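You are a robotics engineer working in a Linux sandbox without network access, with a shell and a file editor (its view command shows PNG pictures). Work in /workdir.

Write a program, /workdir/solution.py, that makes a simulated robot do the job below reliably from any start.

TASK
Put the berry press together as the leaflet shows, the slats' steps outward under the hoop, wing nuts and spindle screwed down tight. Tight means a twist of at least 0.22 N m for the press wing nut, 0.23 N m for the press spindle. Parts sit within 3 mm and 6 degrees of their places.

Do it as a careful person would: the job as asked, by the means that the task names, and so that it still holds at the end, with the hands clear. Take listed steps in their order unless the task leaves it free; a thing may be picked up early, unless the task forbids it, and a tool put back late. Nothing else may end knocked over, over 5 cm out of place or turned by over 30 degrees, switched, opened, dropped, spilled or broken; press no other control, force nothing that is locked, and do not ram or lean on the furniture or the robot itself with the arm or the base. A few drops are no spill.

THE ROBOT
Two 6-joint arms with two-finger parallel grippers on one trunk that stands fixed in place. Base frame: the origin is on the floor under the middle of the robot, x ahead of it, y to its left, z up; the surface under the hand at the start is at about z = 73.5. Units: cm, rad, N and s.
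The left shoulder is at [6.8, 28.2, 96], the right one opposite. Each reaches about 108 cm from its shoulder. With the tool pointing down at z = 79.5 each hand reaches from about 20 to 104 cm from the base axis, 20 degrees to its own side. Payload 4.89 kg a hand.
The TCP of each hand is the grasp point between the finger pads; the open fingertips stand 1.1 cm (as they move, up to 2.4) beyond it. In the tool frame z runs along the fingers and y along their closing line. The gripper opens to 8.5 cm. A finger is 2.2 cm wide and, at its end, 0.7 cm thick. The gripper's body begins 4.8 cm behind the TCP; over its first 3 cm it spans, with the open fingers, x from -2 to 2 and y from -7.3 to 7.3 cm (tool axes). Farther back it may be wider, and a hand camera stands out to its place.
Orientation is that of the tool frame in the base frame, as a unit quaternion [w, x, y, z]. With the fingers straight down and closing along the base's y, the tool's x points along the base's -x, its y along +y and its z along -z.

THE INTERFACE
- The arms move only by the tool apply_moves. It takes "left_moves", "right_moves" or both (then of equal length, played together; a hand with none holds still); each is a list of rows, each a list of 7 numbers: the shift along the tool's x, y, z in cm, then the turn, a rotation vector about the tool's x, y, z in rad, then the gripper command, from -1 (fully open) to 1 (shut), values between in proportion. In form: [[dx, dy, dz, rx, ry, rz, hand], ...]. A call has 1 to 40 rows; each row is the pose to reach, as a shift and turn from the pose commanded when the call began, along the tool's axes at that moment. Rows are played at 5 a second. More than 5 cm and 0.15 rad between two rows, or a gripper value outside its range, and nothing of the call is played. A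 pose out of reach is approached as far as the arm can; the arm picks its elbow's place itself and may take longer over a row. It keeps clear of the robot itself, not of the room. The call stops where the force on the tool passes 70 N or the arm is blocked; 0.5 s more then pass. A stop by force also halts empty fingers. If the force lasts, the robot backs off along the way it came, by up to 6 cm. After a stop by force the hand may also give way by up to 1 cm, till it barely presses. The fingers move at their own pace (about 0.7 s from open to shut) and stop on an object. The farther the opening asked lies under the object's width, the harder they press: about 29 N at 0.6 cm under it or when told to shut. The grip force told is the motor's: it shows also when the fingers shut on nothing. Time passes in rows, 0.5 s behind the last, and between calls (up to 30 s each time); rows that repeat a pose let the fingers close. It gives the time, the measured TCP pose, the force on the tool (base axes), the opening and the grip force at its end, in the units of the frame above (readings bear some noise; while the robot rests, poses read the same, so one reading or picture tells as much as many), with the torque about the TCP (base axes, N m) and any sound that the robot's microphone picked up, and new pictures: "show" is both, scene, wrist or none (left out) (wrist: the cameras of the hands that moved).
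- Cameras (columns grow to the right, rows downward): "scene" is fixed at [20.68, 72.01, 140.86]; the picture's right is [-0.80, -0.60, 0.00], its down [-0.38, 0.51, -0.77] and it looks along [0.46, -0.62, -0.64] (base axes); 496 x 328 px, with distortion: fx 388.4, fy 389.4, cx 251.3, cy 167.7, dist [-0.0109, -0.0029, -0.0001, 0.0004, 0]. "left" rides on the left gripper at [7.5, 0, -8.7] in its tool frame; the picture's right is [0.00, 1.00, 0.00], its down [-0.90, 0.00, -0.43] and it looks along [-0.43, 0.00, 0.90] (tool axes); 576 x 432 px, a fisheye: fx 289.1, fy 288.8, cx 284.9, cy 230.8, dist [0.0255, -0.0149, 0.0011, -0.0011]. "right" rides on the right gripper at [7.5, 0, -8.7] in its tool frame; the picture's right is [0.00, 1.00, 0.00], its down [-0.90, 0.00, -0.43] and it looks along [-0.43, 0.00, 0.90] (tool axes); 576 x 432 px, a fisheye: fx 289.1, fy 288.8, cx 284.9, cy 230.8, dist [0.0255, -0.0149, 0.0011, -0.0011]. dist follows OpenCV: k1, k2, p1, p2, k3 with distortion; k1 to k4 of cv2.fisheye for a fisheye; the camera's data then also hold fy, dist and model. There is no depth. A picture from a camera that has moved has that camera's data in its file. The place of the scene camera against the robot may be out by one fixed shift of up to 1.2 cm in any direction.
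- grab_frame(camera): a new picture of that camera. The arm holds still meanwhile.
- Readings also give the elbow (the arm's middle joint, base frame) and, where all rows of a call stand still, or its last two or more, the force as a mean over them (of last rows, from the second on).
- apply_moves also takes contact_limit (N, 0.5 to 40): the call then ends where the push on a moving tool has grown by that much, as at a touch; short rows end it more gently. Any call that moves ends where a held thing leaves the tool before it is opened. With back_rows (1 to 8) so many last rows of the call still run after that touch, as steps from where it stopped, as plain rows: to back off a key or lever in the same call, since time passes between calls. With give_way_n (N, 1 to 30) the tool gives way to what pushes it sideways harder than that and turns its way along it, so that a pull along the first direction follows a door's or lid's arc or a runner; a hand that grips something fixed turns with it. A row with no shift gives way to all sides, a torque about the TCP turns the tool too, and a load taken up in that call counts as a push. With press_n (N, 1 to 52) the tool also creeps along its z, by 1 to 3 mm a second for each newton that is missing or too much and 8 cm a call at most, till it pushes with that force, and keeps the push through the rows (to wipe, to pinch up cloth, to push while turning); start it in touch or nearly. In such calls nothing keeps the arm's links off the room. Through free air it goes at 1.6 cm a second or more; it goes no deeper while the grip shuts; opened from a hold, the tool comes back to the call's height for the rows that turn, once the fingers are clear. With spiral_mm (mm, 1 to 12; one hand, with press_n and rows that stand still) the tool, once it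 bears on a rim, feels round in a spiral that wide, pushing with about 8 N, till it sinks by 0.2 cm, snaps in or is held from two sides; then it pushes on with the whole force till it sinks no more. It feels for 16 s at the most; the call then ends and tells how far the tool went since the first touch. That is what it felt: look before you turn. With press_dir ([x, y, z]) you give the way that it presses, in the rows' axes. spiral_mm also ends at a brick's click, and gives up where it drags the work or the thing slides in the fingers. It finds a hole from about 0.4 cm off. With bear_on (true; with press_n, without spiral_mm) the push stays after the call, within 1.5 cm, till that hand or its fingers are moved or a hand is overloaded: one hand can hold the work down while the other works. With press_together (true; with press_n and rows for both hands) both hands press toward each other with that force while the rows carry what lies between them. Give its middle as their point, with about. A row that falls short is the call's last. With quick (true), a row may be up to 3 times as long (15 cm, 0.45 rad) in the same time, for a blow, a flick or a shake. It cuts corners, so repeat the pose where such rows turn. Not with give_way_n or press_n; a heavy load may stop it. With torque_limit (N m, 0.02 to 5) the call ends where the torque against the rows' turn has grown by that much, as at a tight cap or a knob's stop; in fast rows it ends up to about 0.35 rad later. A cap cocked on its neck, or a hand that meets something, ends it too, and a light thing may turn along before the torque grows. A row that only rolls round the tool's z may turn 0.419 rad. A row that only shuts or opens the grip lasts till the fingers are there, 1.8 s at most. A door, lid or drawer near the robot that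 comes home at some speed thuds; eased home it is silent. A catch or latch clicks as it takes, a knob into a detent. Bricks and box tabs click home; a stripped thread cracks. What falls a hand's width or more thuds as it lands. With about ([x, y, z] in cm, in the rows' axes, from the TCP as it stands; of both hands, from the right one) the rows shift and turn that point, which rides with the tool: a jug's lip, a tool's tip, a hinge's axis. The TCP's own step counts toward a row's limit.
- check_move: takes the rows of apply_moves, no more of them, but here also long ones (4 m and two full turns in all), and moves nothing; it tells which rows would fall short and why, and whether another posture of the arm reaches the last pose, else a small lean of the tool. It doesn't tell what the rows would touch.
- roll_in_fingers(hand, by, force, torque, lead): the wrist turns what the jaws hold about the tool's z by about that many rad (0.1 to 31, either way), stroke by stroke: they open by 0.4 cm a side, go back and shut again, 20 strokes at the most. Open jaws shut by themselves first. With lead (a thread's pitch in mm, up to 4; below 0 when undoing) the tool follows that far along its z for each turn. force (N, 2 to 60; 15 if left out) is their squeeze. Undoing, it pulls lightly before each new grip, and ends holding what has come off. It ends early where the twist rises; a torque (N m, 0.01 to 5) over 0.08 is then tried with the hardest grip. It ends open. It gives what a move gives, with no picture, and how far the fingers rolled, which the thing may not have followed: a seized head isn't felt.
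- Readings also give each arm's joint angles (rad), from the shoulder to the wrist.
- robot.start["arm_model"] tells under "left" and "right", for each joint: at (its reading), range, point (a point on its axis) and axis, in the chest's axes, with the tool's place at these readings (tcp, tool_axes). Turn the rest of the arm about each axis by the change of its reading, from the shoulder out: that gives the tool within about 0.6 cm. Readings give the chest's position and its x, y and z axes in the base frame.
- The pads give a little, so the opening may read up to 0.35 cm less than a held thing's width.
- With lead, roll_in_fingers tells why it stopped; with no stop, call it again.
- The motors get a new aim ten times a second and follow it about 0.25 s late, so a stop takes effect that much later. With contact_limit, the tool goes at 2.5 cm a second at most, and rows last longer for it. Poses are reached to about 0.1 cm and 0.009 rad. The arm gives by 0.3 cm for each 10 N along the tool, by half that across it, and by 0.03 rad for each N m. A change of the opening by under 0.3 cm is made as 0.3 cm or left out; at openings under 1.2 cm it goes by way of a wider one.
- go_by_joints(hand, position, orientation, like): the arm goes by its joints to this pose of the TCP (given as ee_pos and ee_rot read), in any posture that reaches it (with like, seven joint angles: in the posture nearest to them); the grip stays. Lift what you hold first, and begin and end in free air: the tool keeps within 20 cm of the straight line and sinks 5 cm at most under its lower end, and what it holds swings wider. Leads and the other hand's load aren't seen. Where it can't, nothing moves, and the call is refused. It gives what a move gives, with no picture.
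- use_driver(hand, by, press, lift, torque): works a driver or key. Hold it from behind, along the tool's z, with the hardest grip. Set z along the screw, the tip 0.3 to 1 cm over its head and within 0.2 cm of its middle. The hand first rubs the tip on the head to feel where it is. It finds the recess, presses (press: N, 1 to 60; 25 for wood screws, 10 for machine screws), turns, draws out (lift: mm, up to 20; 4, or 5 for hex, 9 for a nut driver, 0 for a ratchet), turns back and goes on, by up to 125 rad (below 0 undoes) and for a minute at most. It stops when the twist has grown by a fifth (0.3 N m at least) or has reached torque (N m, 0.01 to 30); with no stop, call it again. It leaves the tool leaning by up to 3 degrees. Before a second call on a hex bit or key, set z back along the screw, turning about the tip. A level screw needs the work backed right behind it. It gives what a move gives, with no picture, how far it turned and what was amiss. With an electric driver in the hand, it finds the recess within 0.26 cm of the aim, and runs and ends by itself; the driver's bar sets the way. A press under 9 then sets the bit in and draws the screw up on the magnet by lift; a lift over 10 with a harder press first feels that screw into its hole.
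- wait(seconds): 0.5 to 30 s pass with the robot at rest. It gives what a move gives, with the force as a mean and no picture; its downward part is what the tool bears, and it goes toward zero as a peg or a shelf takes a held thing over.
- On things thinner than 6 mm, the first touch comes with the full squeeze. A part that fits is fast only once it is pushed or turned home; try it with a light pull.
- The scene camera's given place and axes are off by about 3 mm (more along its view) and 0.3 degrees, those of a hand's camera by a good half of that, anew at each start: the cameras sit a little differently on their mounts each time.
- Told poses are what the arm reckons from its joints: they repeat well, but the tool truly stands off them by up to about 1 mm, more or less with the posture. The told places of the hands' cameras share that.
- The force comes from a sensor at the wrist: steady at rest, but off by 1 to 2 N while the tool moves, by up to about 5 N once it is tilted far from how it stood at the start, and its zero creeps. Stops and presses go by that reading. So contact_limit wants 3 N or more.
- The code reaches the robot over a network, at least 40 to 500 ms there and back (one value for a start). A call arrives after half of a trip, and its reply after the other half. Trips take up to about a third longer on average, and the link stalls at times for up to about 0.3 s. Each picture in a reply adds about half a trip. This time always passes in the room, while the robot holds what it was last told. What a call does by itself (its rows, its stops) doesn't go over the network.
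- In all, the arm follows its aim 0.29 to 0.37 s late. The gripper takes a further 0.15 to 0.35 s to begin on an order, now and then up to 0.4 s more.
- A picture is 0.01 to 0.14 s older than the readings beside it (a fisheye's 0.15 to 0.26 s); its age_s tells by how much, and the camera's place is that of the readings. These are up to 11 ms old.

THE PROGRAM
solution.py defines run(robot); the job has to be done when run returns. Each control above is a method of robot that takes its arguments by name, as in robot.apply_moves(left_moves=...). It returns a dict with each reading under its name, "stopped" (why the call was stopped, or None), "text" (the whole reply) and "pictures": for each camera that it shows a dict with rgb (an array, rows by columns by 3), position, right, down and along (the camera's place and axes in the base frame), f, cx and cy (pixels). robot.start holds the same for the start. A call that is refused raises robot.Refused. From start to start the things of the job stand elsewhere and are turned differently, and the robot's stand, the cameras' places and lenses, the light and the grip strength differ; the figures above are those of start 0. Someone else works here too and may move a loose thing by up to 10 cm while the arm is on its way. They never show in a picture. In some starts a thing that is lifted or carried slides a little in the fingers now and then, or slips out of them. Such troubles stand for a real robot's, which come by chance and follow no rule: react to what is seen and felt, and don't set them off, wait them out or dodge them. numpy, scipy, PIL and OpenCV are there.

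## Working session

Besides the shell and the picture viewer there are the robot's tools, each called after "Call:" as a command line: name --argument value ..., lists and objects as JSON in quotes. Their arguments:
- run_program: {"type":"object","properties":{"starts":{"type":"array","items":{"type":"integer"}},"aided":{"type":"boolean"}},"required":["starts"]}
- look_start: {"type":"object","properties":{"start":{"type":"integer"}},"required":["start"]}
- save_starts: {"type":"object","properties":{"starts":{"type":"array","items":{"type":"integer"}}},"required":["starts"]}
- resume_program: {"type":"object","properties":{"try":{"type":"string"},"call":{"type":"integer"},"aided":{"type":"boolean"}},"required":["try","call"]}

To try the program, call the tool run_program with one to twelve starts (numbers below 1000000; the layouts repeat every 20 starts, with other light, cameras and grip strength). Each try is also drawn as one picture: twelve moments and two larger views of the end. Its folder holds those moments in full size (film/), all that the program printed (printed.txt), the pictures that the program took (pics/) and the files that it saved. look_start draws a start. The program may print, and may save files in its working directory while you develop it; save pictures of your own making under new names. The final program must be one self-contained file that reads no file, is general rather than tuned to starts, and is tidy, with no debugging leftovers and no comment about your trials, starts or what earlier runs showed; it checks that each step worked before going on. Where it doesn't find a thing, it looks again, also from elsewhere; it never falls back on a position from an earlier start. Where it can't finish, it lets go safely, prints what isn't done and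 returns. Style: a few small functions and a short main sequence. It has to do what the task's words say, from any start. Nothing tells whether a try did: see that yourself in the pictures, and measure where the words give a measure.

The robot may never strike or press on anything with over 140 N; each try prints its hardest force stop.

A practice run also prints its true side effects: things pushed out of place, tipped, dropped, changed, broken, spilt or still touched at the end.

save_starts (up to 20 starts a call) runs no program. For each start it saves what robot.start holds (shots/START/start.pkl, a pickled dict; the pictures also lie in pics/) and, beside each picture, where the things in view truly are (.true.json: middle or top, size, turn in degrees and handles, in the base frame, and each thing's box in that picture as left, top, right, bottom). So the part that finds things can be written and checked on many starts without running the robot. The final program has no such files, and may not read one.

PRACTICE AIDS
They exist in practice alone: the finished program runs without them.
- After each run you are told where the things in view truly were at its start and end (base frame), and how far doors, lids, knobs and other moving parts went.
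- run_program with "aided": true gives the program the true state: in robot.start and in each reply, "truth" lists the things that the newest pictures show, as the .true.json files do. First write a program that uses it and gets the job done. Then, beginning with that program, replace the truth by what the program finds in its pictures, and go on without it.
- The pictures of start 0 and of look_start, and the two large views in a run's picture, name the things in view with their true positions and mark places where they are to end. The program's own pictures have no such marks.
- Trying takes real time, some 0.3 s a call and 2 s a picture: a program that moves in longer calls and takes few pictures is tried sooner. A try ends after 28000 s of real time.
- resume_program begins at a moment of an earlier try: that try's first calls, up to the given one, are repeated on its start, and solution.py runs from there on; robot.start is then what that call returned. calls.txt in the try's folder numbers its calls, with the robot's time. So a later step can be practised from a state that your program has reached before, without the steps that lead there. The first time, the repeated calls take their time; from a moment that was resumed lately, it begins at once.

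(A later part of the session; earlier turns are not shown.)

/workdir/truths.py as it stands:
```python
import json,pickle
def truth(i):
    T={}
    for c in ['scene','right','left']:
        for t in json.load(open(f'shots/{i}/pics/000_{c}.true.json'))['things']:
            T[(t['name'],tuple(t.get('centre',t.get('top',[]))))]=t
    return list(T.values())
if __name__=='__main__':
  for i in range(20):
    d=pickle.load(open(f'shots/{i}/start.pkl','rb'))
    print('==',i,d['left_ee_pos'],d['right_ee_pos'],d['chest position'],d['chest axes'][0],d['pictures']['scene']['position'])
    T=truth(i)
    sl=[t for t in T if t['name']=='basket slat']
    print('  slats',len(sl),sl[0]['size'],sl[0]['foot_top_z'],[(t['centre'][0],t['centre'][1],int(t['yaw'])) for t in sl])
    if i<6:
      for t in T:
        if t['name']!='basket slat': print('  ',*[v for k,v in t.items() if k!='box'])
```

View /tmp/m_right1.png

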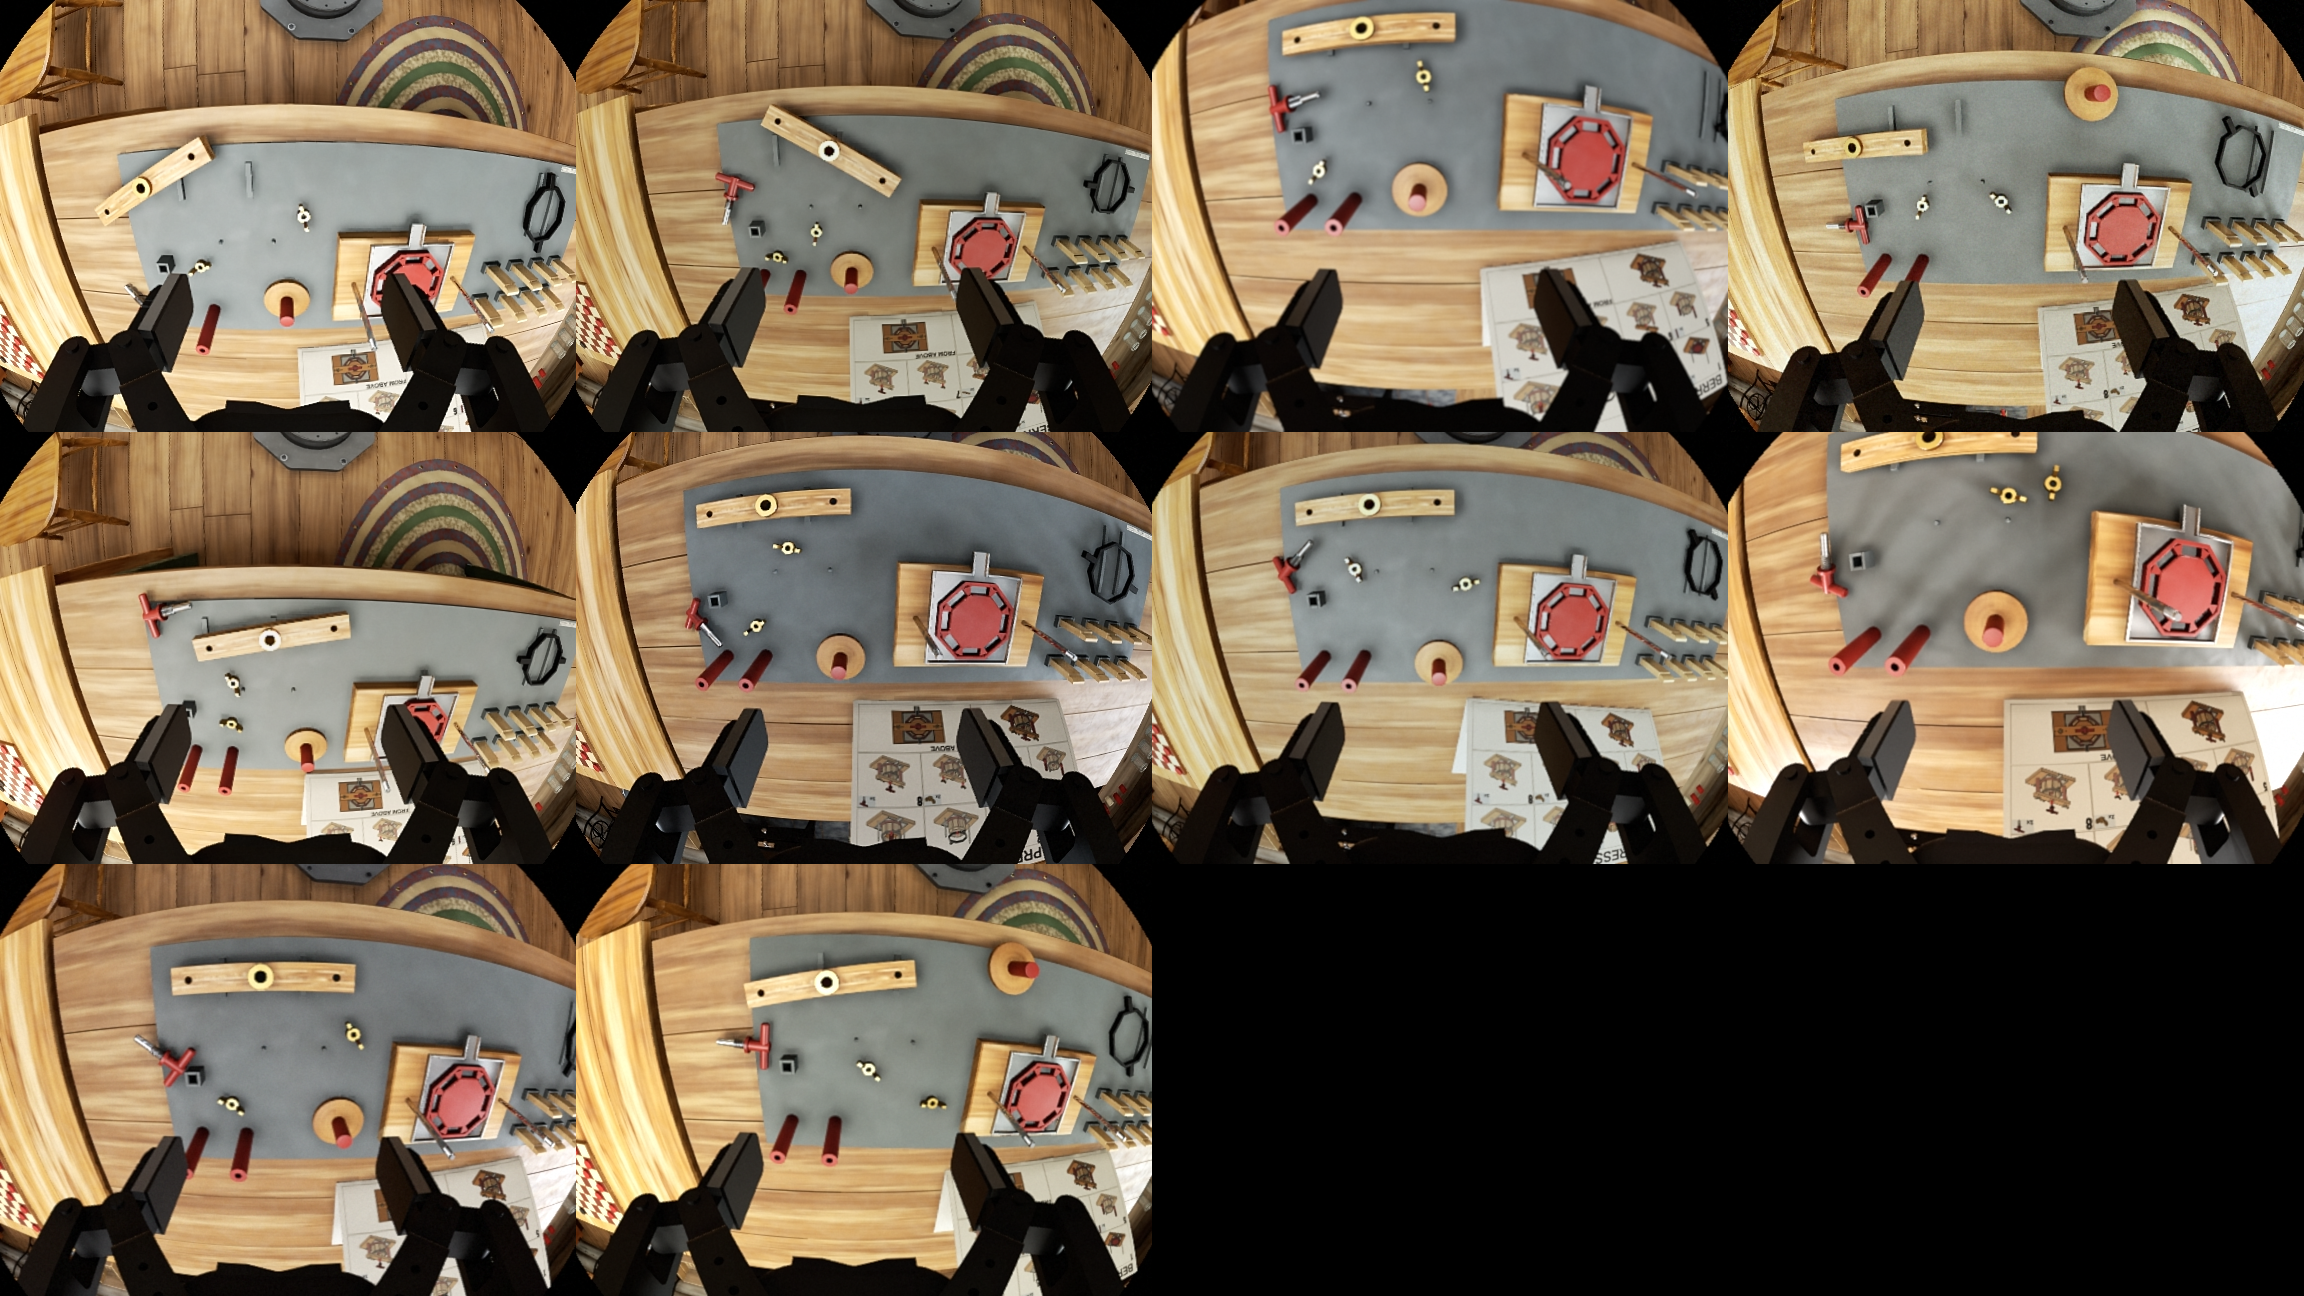

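```bash
cd /workdir; python3 -c "
from truths import *
import numpy as np
R={}
for i in range(20):
    T=truth(i)
    b=[t for t in T if t['name']=='berry press base'][0]
    sl=[t for t in T if t['name']=='basket slat']
    d=np.array(sl[0]['centre'])-sl[3]['centre']; a=np.arctan2(d[1],d[0])-np.pi/2
    M=np.array([[np.cos(a),np.sin(a)],[-np.sin(a),np.cos(a)]])
    R.setdefault('base',[]).append(f\"{i}:{b['centre'][:2]} {np.degrees(a):.1f}\")
    for t in T:
        if t['name'] in('basket slat','berry press base'):continue
        p=M@(np.array(t['centre'])-b['centre'])[:2]
        R.setdefault(t['name'],[]).append(f\"{i}:({p[0]:.1f},{p[1]:.1f}\"+(f\",{t['centre'][2]} y{t['yaw']:.0f} t{t['tilt']}\" if t['name'] in ('basket hoop','press beam','press spindle') else '')+(' T' if t['tilt']>12 else '')+')')
for k,v in R.items(): print(k,' '.join(v));print()
"
```

```text
base 0:[66.4, 6.5] 0.0 1:[66.4, 6.5] 0.0 2:[61.9, 5.7] -0.6 3:[71.4, 6.5] 0.0 4:[61.4, -8.5] 0.0 5:[71.3, 5.3] -0.3 6:[56.9, 8.8] -0.8 7:[71.4, -3.5] 0.0 8:[76.4, 1.5] 0.0 9:[56.7, -7.8] -0.6 10:[71.7, 5.9] 0.8 11:[71.4, -3.5] 0.0 12:[56.4, 1.5] 0.0 13:[66.4, -8.5] 0.0 14:[76.4, 11.5] 0.0 15:[57.6, 4.4] -0.3 16:[61.4, 6.5] 0.0 17:[61.4, -3.5] 0.0 18:[72.0, 6.4] 0.0 19:[71.2, -9.8] -2.0

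basket hoop 0:(-9.7,32.7,75.5 y78 t4) 1:(-7.8,29.2,75.6 y-14 t5) 2:(-11.4,29.0,75.9 y-1 t0) 3:(-10.4,33.6,75.7 y97 t6) 4:(-11.4,29.0,75.9 y0 t0) 5:(-9.0,34.3,75.5 y170 t4) 6:(-8.7,25.4,75.6 y-19 t5) 7:(-11.4,29.0,75.9 y0 t0) 8:(-10.7,31.3,75.9 y149 t0) 9:(-9.6,34.7,75.7 y-149 t5) 10:(-10.3,29.3,75.9 y99 t0) 11:(-11.4,29.0,75.9 y0 t0) 12:(-11.2,36.8,75.6 y-154 t4) 13:(-11.4,22.8,75.6 y-52 t5) 14:(-11.4,29.0,75.9 y0 t0) 15:(-9.3,28.7,75.9 y165 t8) 16:(-11.3,30.1,75.9 y134 t0) 17:(-10.9,31.7,75.9 y27 t0) 18:(-10.4,31.5,75.9 y-119 t0) 19:(-10.9,21.6,75.6 y111 t4)

pressing plunger 0:(6.6,-22.5) 1:(9.1,-18.0) 2:(8.0,-20.3) 3:(6.6,-22.5) 4:(6.6,-22.5) 5:(7.1,-19.2) 6:(5.2,-17.9) 7:(9.3,-18.8) 8:(6.6,-22.5) 9:(6.9,-20.4) 10:(5.3,-19.2) 11:(6.6,-22.5) 12:(6.6,-22.5) 13:(-18.3,-5.8) 14:(6.1,-18.6) 15:(8.1,-19.7) 16:(9.1,-20.0) 17:(6.6,-22.5) 18:(5.5,-18.3) 19:(-17.6,-7.5)

press pillar 0:(8.1,-32.0) 0:(8.1,-39.0) 1:(8.1,-32.0) 1:(8.1,-39.0) 2:(8.1,-32.0) 2:(8.1,-39.0) 3:(8.1,-32.0) 3:(8.1,-39.0) 4:(8.1,-32.0) 4:(8.1,-39.0) 5:(8.2,-32.0) 5:(8.2,-39.0) 6:(8.1,-32.0) 6:(8.1,-39.0) 7:(8.1,-32.0) 7:(8.1,-39.0) 8:(8.1,-32.0) 8:(8.1,-39.0) 9:(8.1,-31.9) 9:(8.1,-38.9) 10:(8.2,-31.9) 10:(8.2,-38.9) 11:(8.1,-32.0) 11:(8.1,-39.0) 12:(8.1,-32.0) 12:(8.1,-39.0) 13:(8.1,-32.0) 13:(8.1,-39.0) 14:(8.1,-32.0) 14:(8.1,-39.0) 15:(8.1,-32.0) 15:(8.1,-39.0) 16:(8.1,-32.0) 16:(8.1,-39.0) 17:(8.1,-32.0) 17:(8.1,-39.0) 18:(8.1,-32.0) 18:(8.1,-39.0) 19:(8.1,-31.9) 19:(8.1,-38.9)

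press beam 0:(-14.9,-29.0,76.6 y-90 t0) 1:(-17.3,-26.4,76.5 y72 t4) 2:(-14.5,-36.3,76.4 y-92 t5) 3:(-15.0,-37.7,76.3 y80 t5) 4:(-17.4,-24.1,76.5 y100 t11) 5:(-16.9,-30.0,76.6 y109 t0) 6:(-14.9,-28.9,76.6 y-91 t0) 7:(-14.9,-29.0,76.6 y-90 t0) 8:(-15.0,-32.7,76.6 y-69 t0) 9:(-12.7,-41.4,76.0 y97 t5) 10:(-15.2,-38.8,76.2 y116 t5) 11:(-15.0,-25.3,76.5 y59 t4) 12:(-14.9,-29.0,76.6 y-90 t0) 13:(-12.1,-39.6,76.2 y-91 t5) 14:(-15.0,-24.4,76.6 y100 t0) 15:(-15.0,-29.0,76.6 y-90 t0) 16:(-14.9,-29.0,76.6 y-90 t0) 17:(-14.9,-29.0,76.6 y-90 t0) 18:(-14.9,-29.0,76.6 y-90 t0) 19:(-13.5,-32.8,76.6 y-84 t0)

press wing nut 0:(-5.5,-32.9) 0:(-9.0,-27.2) 1:(0.0,-19.3) 1:(-9.6,-24.0) 2:(-9.9,-28.6) 2:(-8.1,-17.1) 3:(-9.3,-17.4) 3:(-7.6,-26.6) 4:(-9.8,-34.3) 4:(-9.5,-21.9) 5:(2.9,-28.0) 5:(-3.8,-16.4) 6:(-1.3,-32.3) 6:(-8.7,-30.1) 7:(3.4,-30.2) 7:(-0.7,-18.8) 8:(-4.3,-36.0) 8:(3.6,-36.6) 9:(-3.3,-27.7) 9:(-2.1,-32.5) 10:(-1.2,-32.7) 10:(-9.5,-16.6) 11:(3.8,-35.7) 11:(-1.1,-28.3) 12:(-8.6,-21.8) 12:(3.4,-36.7) 13:(-2.5,-18.3) 13:(-2.0,-30.4) 14:(-6.9,-30.4) 14:(1.1,-31.4) 15:(-8.8,-26.7) 15:(2.7,-32.7) 16:(-3.5,-16.2) 16:(-6.0,-32.1) 17:(-9.6,-16.1) 17:(-8.1,-20.9) 18:(-7.6,-17.3) 18:(2.6,-33.7) 19:(3.8,-17.1) 19:(-1.3,-27.1)
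```

```bash
mkdir -p /workdir/src; cd /workdir; cat > src/lib0.py <<'E'
import numpy as np, cv2
from scipy.spatial.transform import Rotation as Rot
DOWN = np.diag([-1.0, 1.0, -1.0])
def rv(v): return Rot.from_rotvec(v).as_matrix()
def down(yaw=0.0, pitch=0.0): return rv([0,0,yaw]) @ rv([0,-pitch,0]) @ DOWN
class Arm:
    def __init__(s, robot, side):
        s.robot, s.side = robot, side
        s.take(robot.start); s.width = 8.5
    def take(s, r):
        s.r = r
        s.p = np.array(r[s.side+'_ee_pos'], float)
        q = r[s.side+'_ee_rot']; s.R = Rot.from_quat([*q[1:], q[0]]).as_matrix()
        s.f = np.array(r[s.side+'_contact_force']); s.m = np.array(r[s.side+'_moment']); s.opening = r[s.side+'_opening']
        return r
    def rows(s, rows, **kw):
        return s.take(s.robot.apply_moves(**{s.side+'_moves': [list(map(float, x)) for x in rows]}, **kw))
    def go(s, p=None, R=None, width=None, step=4.0, hold=0, **kw):
        p = s.p if p is None else np.array(p, float); R = s.R if R is None else R
        if width is not None: s.width = width
        g = 1 - 2*s.width/8.5
        d = s.R.T @ (p - s.p); w = Rot.from_matrix(s.R.T @ R).as_rotvec()
        n = int(max(1, np.ceil(np.linalg.norm(d)/step), np.ceil(np.linalg.norm(w)/0.14)))
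        rows = [[*(d*k/n), *(w*k/n), g] for k in range(1, n+1)]
        return s.rows(rows + rows[-1:]*hold, **kw)
    def look(s):
        r = s.robot.grab_frame(camera=s.side)
        return r
    def say(s, t=''):
        print(t, 't', s.r['t'], 'p', s.p, 'rot', np.round(Rot.from_matrix(s.R@DOWN).as_rotvec(),3), 'f', s.f, 'm', s.m, 'op', s.opening, s.r[s.side+'_finger_force'], s.r['stopped'])
E
cat > /tmp/main.py <<'E'
def run(robot):
    print([m for m in dir(robot) if not m.startswith('_')])
    L, R = Arm(robot,'left'), Arm(robot,'right')
    seen = {}
    def look(a):
        r = a.look()
        for t in r.get('truth', []):
            if t['name'] not in seen: seen[t['name']] = 1; print(t)
        return r
    L.go([55,45,108])
    R.go([76,-2,108], down(0,0.75),hold=1); print(R.r['text']); print(look(R)['text'])
    R.go([76,15,108], down(0,0.75),hold=1); R.say(); look(R)
    for y in (22,12,2,-8):
        R.go([82,y,111], down(0,1.0),hold=1); R.say(); look(R)
    R.go([66,6.5,105], down(0,0))
    R.go([66,6.5,95], down(0,0),hold=1); R.say(); look(R)
    R.go([58,-25,95], down(0,0),hold=1); R.say(); look(R)
    R.go([60,-30,83], down(0,0),hold=1); R.say(); look(R)
    R.go([57.4,-20.7,80], down(0,0),hold=1); R.say(); look(R)
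    R.go([54,-22.5,84], down(0,0),hold=1); R.say(); look(R)
    R.go([56,-28,86], down(0,0.6),hold=1); R.say(); look(R)
    R.go([66,-22,90], down(0,0.5),hold=1); R.say(); look(R)
    R.go([55,-20,100], down(0,0.0))
    L.go([70,36,90],hold=1); L.say(); look(L)
    L.go([59,39,87],hold=1); L.say(); look(L)
    L.go([71,46,95], down(-1.57,0.0))
    L.go([71,48,89], down(-1.57,0.6),hold=1); L.say(); look(L)
    L.go([55,35,105], down(0,0.0))
E
cat src/lib0.py /tmp/main.py > solution.py
cat > vis.py <<'E'
import numpy as np, cv2, json
from PIL import Image
def load(path):
    c=json.load(open(path.replace('.png','.json')))
    c={k:(np.array(v) if isinstance(v,list) else v) for k,v in c.items()}
    c['rgb']=np.array(Image.open(path).convert('RGB')); return c
def axes(c): return np.array([c['right'],c['down'],c['along']])
def proj(c,P):
    q=(np.asarray(P,float)-c['position'])@axes(c).T
    k=c['dist']
    if c['model']=='fisheye':
        r=np.hypot(q[...,0],q[...,1])+1e-12; t=np.arctan2(r,q[...,2]); s=t*(1+k[0]*t**2+k[1]*t**4+k[2]*t**6+k[3]*t**8)/r
    else:
        r2=(q[...,0]**2+q[...,1]**2)/q[...,2]**2; s=(1+k[0]*r2+k[1]*r2**2)/q[...,2]
    return np.stack([c['f']*q[...,0]*s+c['cx'],c['fy']*q[...,1]*s+c['cy']],-1)
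def ray(c,uv):
    uv=np.asarray(uv,float); x=(uv[...,0]-c['cx'])/c['f']; y=(uv[...,1]-c['cy'])/c['fy']; k=c['dist']
    d=np.hypot(x,y)+1e-12
    if c['model']=='fisheye':
        t=d.copy()
        for _ in range(8): t=d/(1+k[0]*t**2+k[1]*t**4+k[2]*t**6+k[3]*t**8)
        q=np.stack([x/d*np.sin(t),y/d*np.sin(t),np.cos(t)],-1)
    else:
        s=1+k[0]*d**2; q=np.stack([x/s,y/s,np.ones_like(x)],-1); q/=np.linalg.norm(q,axis=-1,keepdims=True)
    return q@axes(c)
def onz(c,uv,z):
    d=ray(c,uv); return c['position']+d*((z-c['position'][2])/d[...,2:3])
def tri(*obs):
    A=np.zeros((3,3));b=np.zeros(3)
    for c,uv in obs:
        d=ray(c,uv);M=np.eye(3)-np.outer(d,d);A+=M;b+=M@c['position']
    return np.linalg.solve(A,b)
def plane(c,o,eu,ev,w,h,res):
    u,v=np.meshgrid((np.arange(int(w*res))+.5)/res-w/2,(np.arange(int(h*res))+.5)/res-h/2)
    P=np.array(o)+u[...,None]*np.array(eu)+v[...,None]*np.array(ev)
    m=proj(c,P).astype(np.float32)
    return cv2.remap(c['rgb'],m[...,0],m[...,1],cv2.INTER_CUBIC)
def grid(im,res,step=1):
    im=im.copy();h,w=im.shape[:2]
    for i in range(-40,41):
        for j in range(-40,41):
            x=int(round(w/2-.5+i*res*step));y=int(round(h/2-.5+j*res*step))
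            if 0<=x<w and 0<=y<h: cv2.circle(im,(x,y),3 if i==j==0 else 1,(0,255,255) if i%5==0 or j%5==0 else (0,255,0),-1)
    return im
def mont(ims,n,path='/tmp/m.png',s=1):
    ims=[cv2.resize(i,None,fx=s,fy=s,interpolation=cv2.INTER_CUBIC if s>1 else cv2.INTER_AREA) if s!=1 else i for i in ims]
    ims=[np.dstack([i]*3) if i.ndim==2 else i for i in ims]
    h=max(i.shape[0] for i in ims);w=max(i.shape[1] for i in ims)
    M=np.zeros((h*((len(ims)+n-1)//n),w*n,3),np.uint8)
    for k,i in enumerate(ims): M[k//n*h:k//n*h+i.shape[0],k%n*w:k%n*w+i.shape[1]]=i
    Image.fromarray(M).save(path)
E
python3 -c "
from vis import *
s=load('shots/0/pics/000_scene.png');r=load('shots/0/pics/000_right.png');l=load('shots/0/pics/000_left.png')
s1=load('shots/3/pics/000_scene.png');s2=load('shots/1/pics/000_scene.png')
print(onz(r,(268,291),73.6),onz(l,(268,312),73.6),onz(s,(149,181),73.6))
b=onz(s,(149,181),73.6)
d=ray(s,(91,68));print(s['position']+d*(b[1]-s['position'][1])/d[1])
"
```

```text
[ 82.35381977 -13.25157474  73.6       ] [84.59360495 27.77325092 73.6       ] [87.72524674 27.31186501 73.6       ]
[100.69608351  27.31186501 101.51282394]
```

```bash
cd /workdir; sed -i 's/R.go(\[82,y,111\], down(0,1.0),hold=1)/R.go([87,y,98], down(0,0.75),hold=1)/' /tmp/main.py; cat src/lib0.py /tmp/main.py > solution.py
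```

```text
(no output)
```

Call:
run_program --starts '[0]' --aided true

```text
start 0: the program ran to its end; ended at 40 s after 37 calls; force stops 0; side effects: none; picture: runs/002_start0/film.png
truly, at the start (base frame, cm): berry press base middle [66.4, 6.5, 82.5], turned -90.0 degrees; basket slat middle [67.5, 46.0, 78.6], turned 180.0 degrees; basket slat middle [67.5, 39.2, 78.6], turned 180.0 degrees; basket slat middle [67.5, 32.4, 78.6], turned 180.0 degrees; basket slat middle [67.5, 25.6, 78.6], turned 180.0 degrees; basket slat middle [75.0, 46.0, 78.6], turned 180.0 degrees; basket slat middle [75.0, 39.2, 78.6], turned 180.0 degrees; basket slat middle [75.0, 32.4, 78.6], turned 180.0 degrees; basket slat middle [75.0, 25.6, 78.6], turned 180.0 degrees; basket hoop middle [56.7, 39.2, 75.5], turned 78.0 degrees; pressing plunger middle [73.0, -16.0, 77.5], turned -90.0 degrees; press pillar middle [74.5, -25.5, 79.4], turned -90.0 degrees; press pillar middle [74.5, -32.5, 79.4], turned -90.0 degrees; press beam middle [51.5, -22.5, 76.6], turned -90.0 degrees; press wing nut middle [60.9, -26.4, 75.4], turned 33.0 degrees; press wing nut middle [57.4, -20.7, 75.4], turned -151.0 degrees
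truly, at the end (base frame, cm): berry press base middle [66.4, 6.5, 82.5], turned -90.0 degrees; basket slat middle [67.5, 46.0, 78.6], turned 180.0 degrees; basket slat middle [67.5, 39.2, 78.6], turned 180.0 degrees; basket slat middle [67.5, 32.4, 78.6], turned 180.0 degrees; basket slat middle [67.5, 25.6, 78.6], turned 180.0 degrees; basket slat middle [75.0, 46.0, 78.6], turned 180.0 degrees; basket slat middle [75.0, 39.2, 78.6], turned 180.0 degrees; basket slat middle [75.0, 32.4, 78.6], turned 180.0 degrees; basket slat middle [75.0, 25.6, 78.6], turned 180.0 degrees; basket hoop middle [56.7, 39.2, 75.5], turned 78.0 degrees; pressing plunger middle [73.0, -16.0, 77.5], turned -90.0 degrees; press pillar middle [74.5, -25.5, 79.4], turned -90.0 degrees; press pillar middle [74.5, -32.5, 79.4], turned -90.0 degrees; press beam middle [51.5, -22.5, 76.6], turned -90.0 degrees; press wing nut middle [60.9, -26.4, 75.4], turned 33.0 degrees; press wing nut middle [57.4, -20.7, 75.4], turned -151.0 degrees
.0, 78.6], 'size': [1.1, 2.8, 8.5], 'yaw': 180.0, 'tilt': 0, 'foot_top_z': [74.4, 82.9]}
{'name': 'basket hoop', 'centre': [56.7, 39.2, 75.5], 'size': [10.8, 16.0, 1.4], 'yaw': 78.0, 'tilt': 4, 'foot_top_z': [74.1, 76.9]}
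{'name': 'pressing plunger', 'centre': [73.0, -16.0, 77.5], 'size': [7.6, 7.6, 6.2], 'yaw': -90.0, 'tilt': 0, 'foot_top_z': [74.4, 80.6]}
{'name': 'press pillar', 'centre': [74.5, -25.5, 79.4], 'size': [2.2, 2.2, 10.0], 'yaw': -90.0, 'tilt': 0, 'foot_top_z': [74.4, 84.4]}
{'name': 'press beam', 'centre': [51.5, -22.5, 76.6], 'size': [22.0, 3.4, 2.8], 'yaw': -90.0, 'tilt': 0, 'foot_top_z': [75.2, 78.0]}
{'name': 'press wing nut', 'centre': [60.9, -26.4, 75.4], 'size': [4.2, 1.8, 2.1], 'yaw': 33.0, 'tilt': 0, 'foot_top_z': [74.4, 76.5]}
taken
 t 5.6 p [ 75.97  15.05 107.94] rot [-0.002 -0.754  0.004] f [-1.  -0.8  0.6] m [ 0.08 -0.02  0.05] op 8.51 0.0 None
 t 7.4 p [85.78 21.12 98.94] rot [ 0.    -0.75   0.002] f [-0.4 -1.2  0. ] m [ 0.13 -0.03  0.08] op 8.51 0.3 None
 t 9.0 p [86.9  12.04 98.1 ] rot [ 0.    -0.754  0.   ] f [-0.9 -0.9  0.9] m [0.09 0.03 0.09] op 8.51 0.1 None
 t 10.5 p [87.07  1.94 97.97] rot [ 0.    -0.752  0.   ] f [-1.2 -0.1  0.7] m [ 0.   -0.05  0.  ] op 8.51 0.1 None
 t 12.1 p [86.99 -7.93 98.  ] rot [ 0.002 -0.743 -0.002] f [-1.5 -0.5 -0.1] m [ 0.05 -0.13  0.04] op 8.51 0.1 None
 t 15.7 p [66.02  6.56 95.  ] rot [0.004 0.006 0.002] f [-0.5  0.1  0.2] m [-0.02 -0.07  0.  ] op 8.51 0.0 None
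 t 18.4 p [ 57.83 -24.92  95.05] rot [ 0.002 -0.002 -0.008] f [-0.3  0.   0.2] m [ 0.01 -0.03  0.  ] op 8.51 0.1 None
 t 20.2 p [ 60.06 -30.08  83.02] rot [ 0.    -0.002  0.002] f [-0.3 -0.1  0.1] m [ 0.03 -0.04  0.01] op 8.51 0.0 None
 t 21.7 p [ 57.4  -20.69  79.89] rot [-0.002 -0.002  0.002] f [ 0.1 -0.4  0.1] m [ 0.06  0.02 -0.01] op 8.51 0.0 None
 t 23.1 p [ 54.02 -22.46  84.06] rot [ 0.    -0.002  0.002] f [0.1 0.1 0.1] m [-0.01  0.02 -0.01] op 8.51 0.1 None
 t 25.0 p [ 56.01 -28.01  86.01] rot [-0.002 -0.595 -0.002] f [-1.  -0.5  0.2] m [ 0.06 -0.08  0.03] op 8.51 0.0 None
 t 26.8 p [ 65.92 -21.95  90.  ] rot [-0.002 -0.505  0.002] f [-0.9 -0.9  0.3] m [ 0.09 -0.08  0.07] op 8.51 0.1 None
 t 30.6 p [69.96 35.89 89.92] rot [-0.002  0.    -0.002] f [-0.2  0.2 -0.3] m [-0.03 -0.03  0.01] op 8.51 0.0 None
 t 32.1 p [58.98 39.05 87.04] rot [-0.002 -0.002  0.   ] f [ 0.6 -0.3 -0.5] m [0.06 0.1  0.02] op 8.51 0.1 None
 t 37.1 p [71.03 48.08 88.98] rot [-0.465 -0.474 -1.518] f [ 0.6  0.7 -1.6] m [-0.18  0.09 -0.05] op 8.51 0.1 None
```

```bash
cd /workdir; ls runs/002_start0 runs/002_start0/*/; head -c 1800 runs/002_start0/printed.txt; head -8 runs/002_start0/calls.txt | cut -c1-300; python3 -c "
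from vis import *
import glob
f=sorted(glob.glob('runs/002_start0/pics/*right.png'));print(f)
"
```

```text
runs/002_start0:
calls.txt
film
film.png
pics
printed.txt
solution.py

runs/002_start0/film/:
00_0s.png
01_6s.png
02_6s.png
03_12s.png
04_18s.png
05_18s.png
06_25s.png
07_25s.png
08_31s.png
09_37s.png
10_37s.png
11_40s.png

runs/002_start0/pics/:
000_left.json
000_left.png
000_right.json
000_right.png
000_scene.json
000_scene.png
003_right.json
003_right.png
006_right.json
006_right.png
008_right.json
008_right.png
010_right.json
010_right.png
012_right.json
012_right.png
015_right.json
015_right.png
018_right.json
018_right.png
021_right.json
021_right.png
023_right.json
023_right.png
025_right.json
025_right.png
027_right.json
027_right.png
030_right.json
030_right.png
032_right.json
032_right.png
036_left.json
036_left.png
038_left.json
038_left.png
042_left.json
042_left.png
['Refused', 'start']
t: 3.7
left_ee_pos: [54.97, 45.09, 107.98]
left_ee_rot: [0.001, 0.0, 1.0, -0.001]
left_contact_force: [0.7, -0.2, -0.2]
left_moment: [0.03, 0.1, 0.02]
left_opening: 8.51
left_finger_force: 0.0
left_joint angles: [-0.34, -0.037, 0.0, 1.768, 1.733, 1.569, -0.34]
left_elbow: [4.8, 40.82, 138.51]
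right_ee_pos: [75.98, -1.98, 108.02]
right_ee_rot: [0.364, 0.001, 0.931, 0.001]
right_contact_force: [-1.5, -1.1, 0.5]
right_moment: [0.1, -0.11, 0.09]
right_opening: 8.51
right_finger_force: 0.0
right_joint angles: [0.44, 0.518, 0.0, 1.405, 2.62, 1.862, 0.335]
right_elbow: [24.72, -32.41, 132.9]
right joints allow a turn about the tool's z of: [2.618, -3.316]
chest position: [0.0, 0.01, 95.99]
chest axes: [[1.0, 0.0001, 0.0], [-0.0001, 1.0, 0.0], [0.0, 0.0, 1.0]]
{'name': 'berry press base', 'centre': [66.4, 6.5, 82.5], 'size': [23.0, 17.8, 16.2], 'yaw': -90.0, 'tilt': 0, 'foot_top_z': [74.4, 90.6]}
{'name': 'basket slat', 'centre': [67.5, 46.0, 78.6], 'size': [1.1, 2.8, 8.5], 'yaw': 180.0, 'tilt': 0, 'foot_top_z': [74.4, 82.9]}
{'name': 'basket hoop', 'centre': [56.7, 39.2, 75.5], 'size': [10.8, 16.0, 1.4], 'yaw': 78.0, 'tilt': 4, 'foot_top_z': [74.1, 76.9]}
{'name': 'pressing plunger', 'centre': [73.0, -16.0, 77.5], 'size': [7.6, 7.6, 6.2], 'yaw': -90.0, 'tilt': 0, 'foot_top_z': [74.4, 80.6]}
{'name': 'press pillar', 'centre': [74.5, -25.5, 79.4], 'size': [2.2, 2.2, 10.0], 'yaw': -90.0, 'tilt': 0, 'foot_top_z': [74.4, 84.4]}
{'name': 'press beam', 'centre': [51.5, -22.5, 76.6], 'size': [22.0, 3.4, 2.8], 'yaw': -90.0, 'tilt': 0, 'foot_top_z': [75.2, 78.0]}
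{'name': 'press wing nut', 'centre': [60.9, -26.4, 75.4], 'size': [4.2, 1.8, 2.1], 'yaw': 33.0, 'tilt': 0, 'foot_top_z': [74.4, 76.5]}
taken
 t 5.6 p [ 75.97  15.05 107.94] rot [-0.002 -0.754  0.004] f [-1.1 1.6 s apply_moves
2 3.7 s apply_moves
3 3.7 s grab_frame
4 5.6 s apply_moves
5 5.7 s grab_frame
6 7.4 s apply_moves
7 7.4 s grab_frame
8 9.0 s apply_moves
['runs/002_start0/pics/000_right.png', 'runs/002_start0/pics/003_right.png', 'runs/002_start0/pics/006_right.png', 'runs/002_start0/pics/008_right.png', 'runs/002_start0/pics/010_right.png', 'runs/002_start0/pics/012_right.png', 'runs/002_start0/pics/015_right.png', 'runs/002_start0/pics/018_right.png', 'runs/002_start0/pics/021_right.png', 'runs/002_start0/pics/023_right.png', 'runs/002_start0/pics/025_right.png', 'runs/002_start0/pics/027_right.png', 'runs/002_start0/pics/030_right.png', 'runs/002_start0/pics/032_right.png']
```

View /workdir/runs/002_start0/film.png

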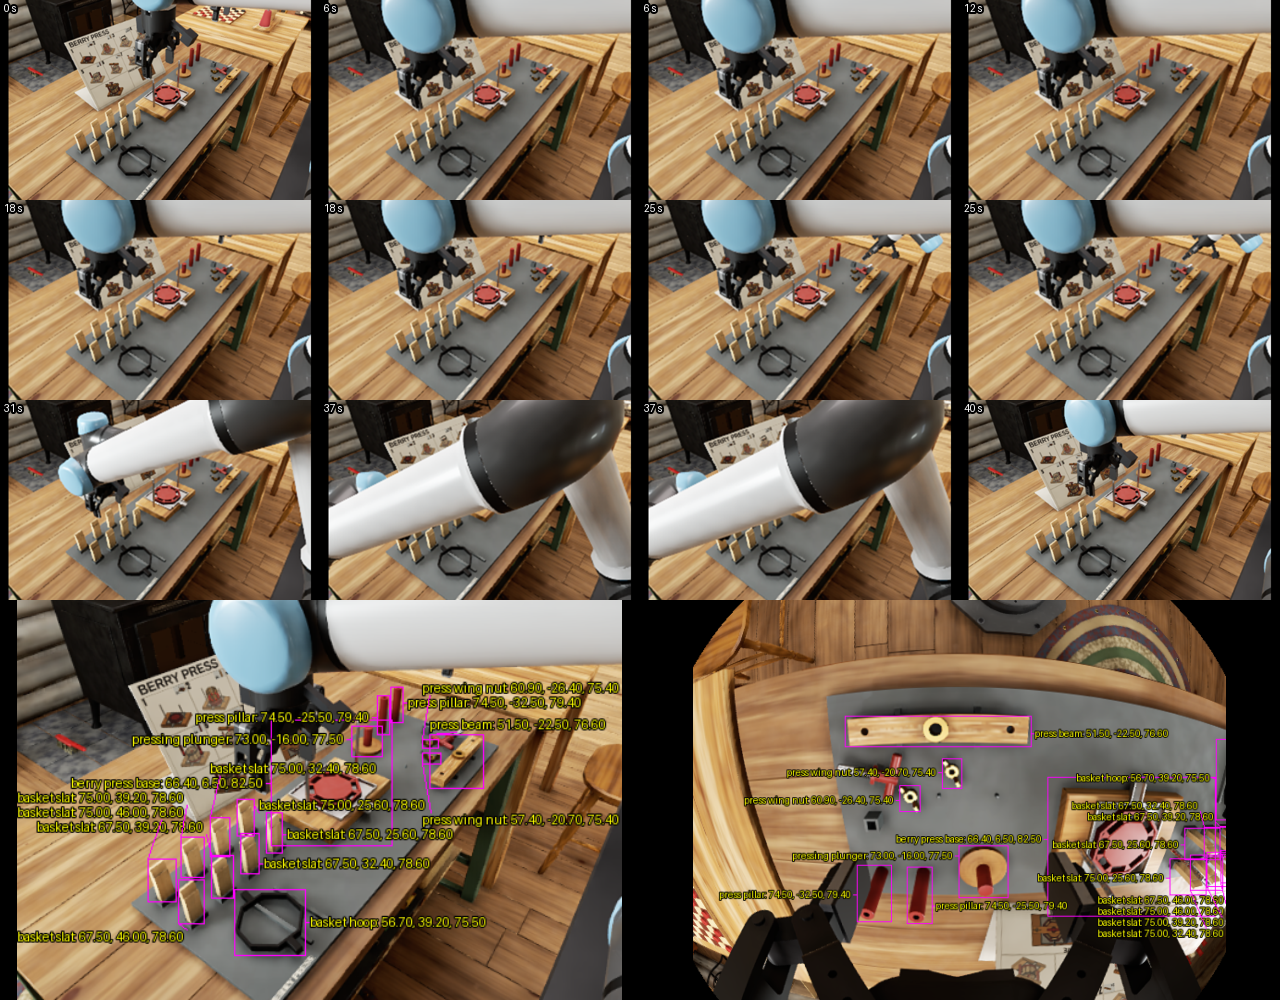

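```bash
cd /workdir; python3 -c "
from vis import *
L=lambda n:load(f'runs/002_start0/pics/{n}.png')
mont([L(n)['rgb'][:330][::-1,::-1] for n in ['008_right','010_right','012_right','003_right']],2,s=1.7)
"
```

```text
(no output)
```

View /tmp/m.png

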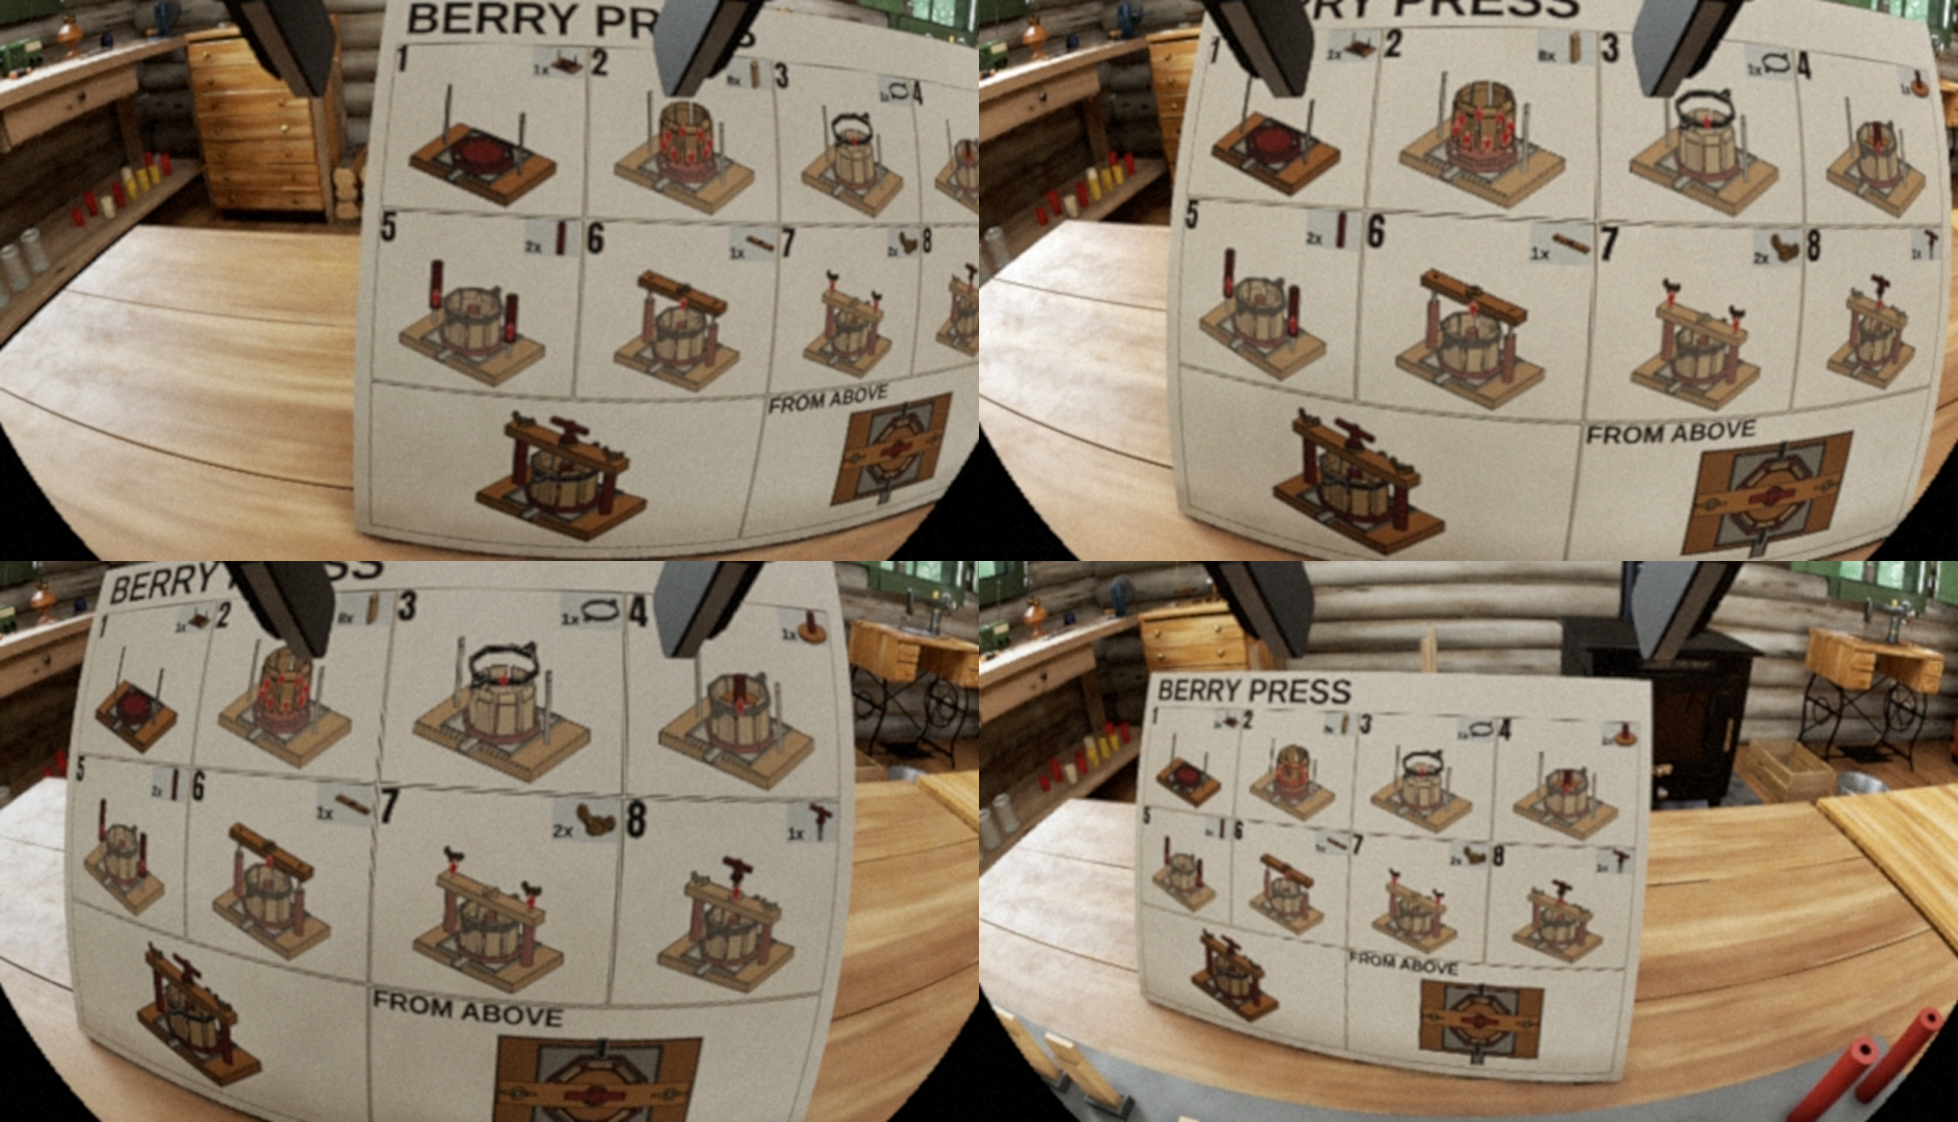

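```bash
cd /workdir; python3 -c "
from vis import *
L=lambda n:load(f'runs/002_start0/pics/{n}.png')
mont([L(n)['rgb'][10:370,60:520][::-1,::-1] for n in ['015_right','021_right','023_right','025_right','027_right','030_right']],3,s=1.45)
mont([L(n)['rgb'][10:370,60:520][::-1,::-1] for n in ['032_right','036_left','038_left','042_left']],2,'/tmp/m2.png',s=1.8)
"
```

```text
(no output)
```

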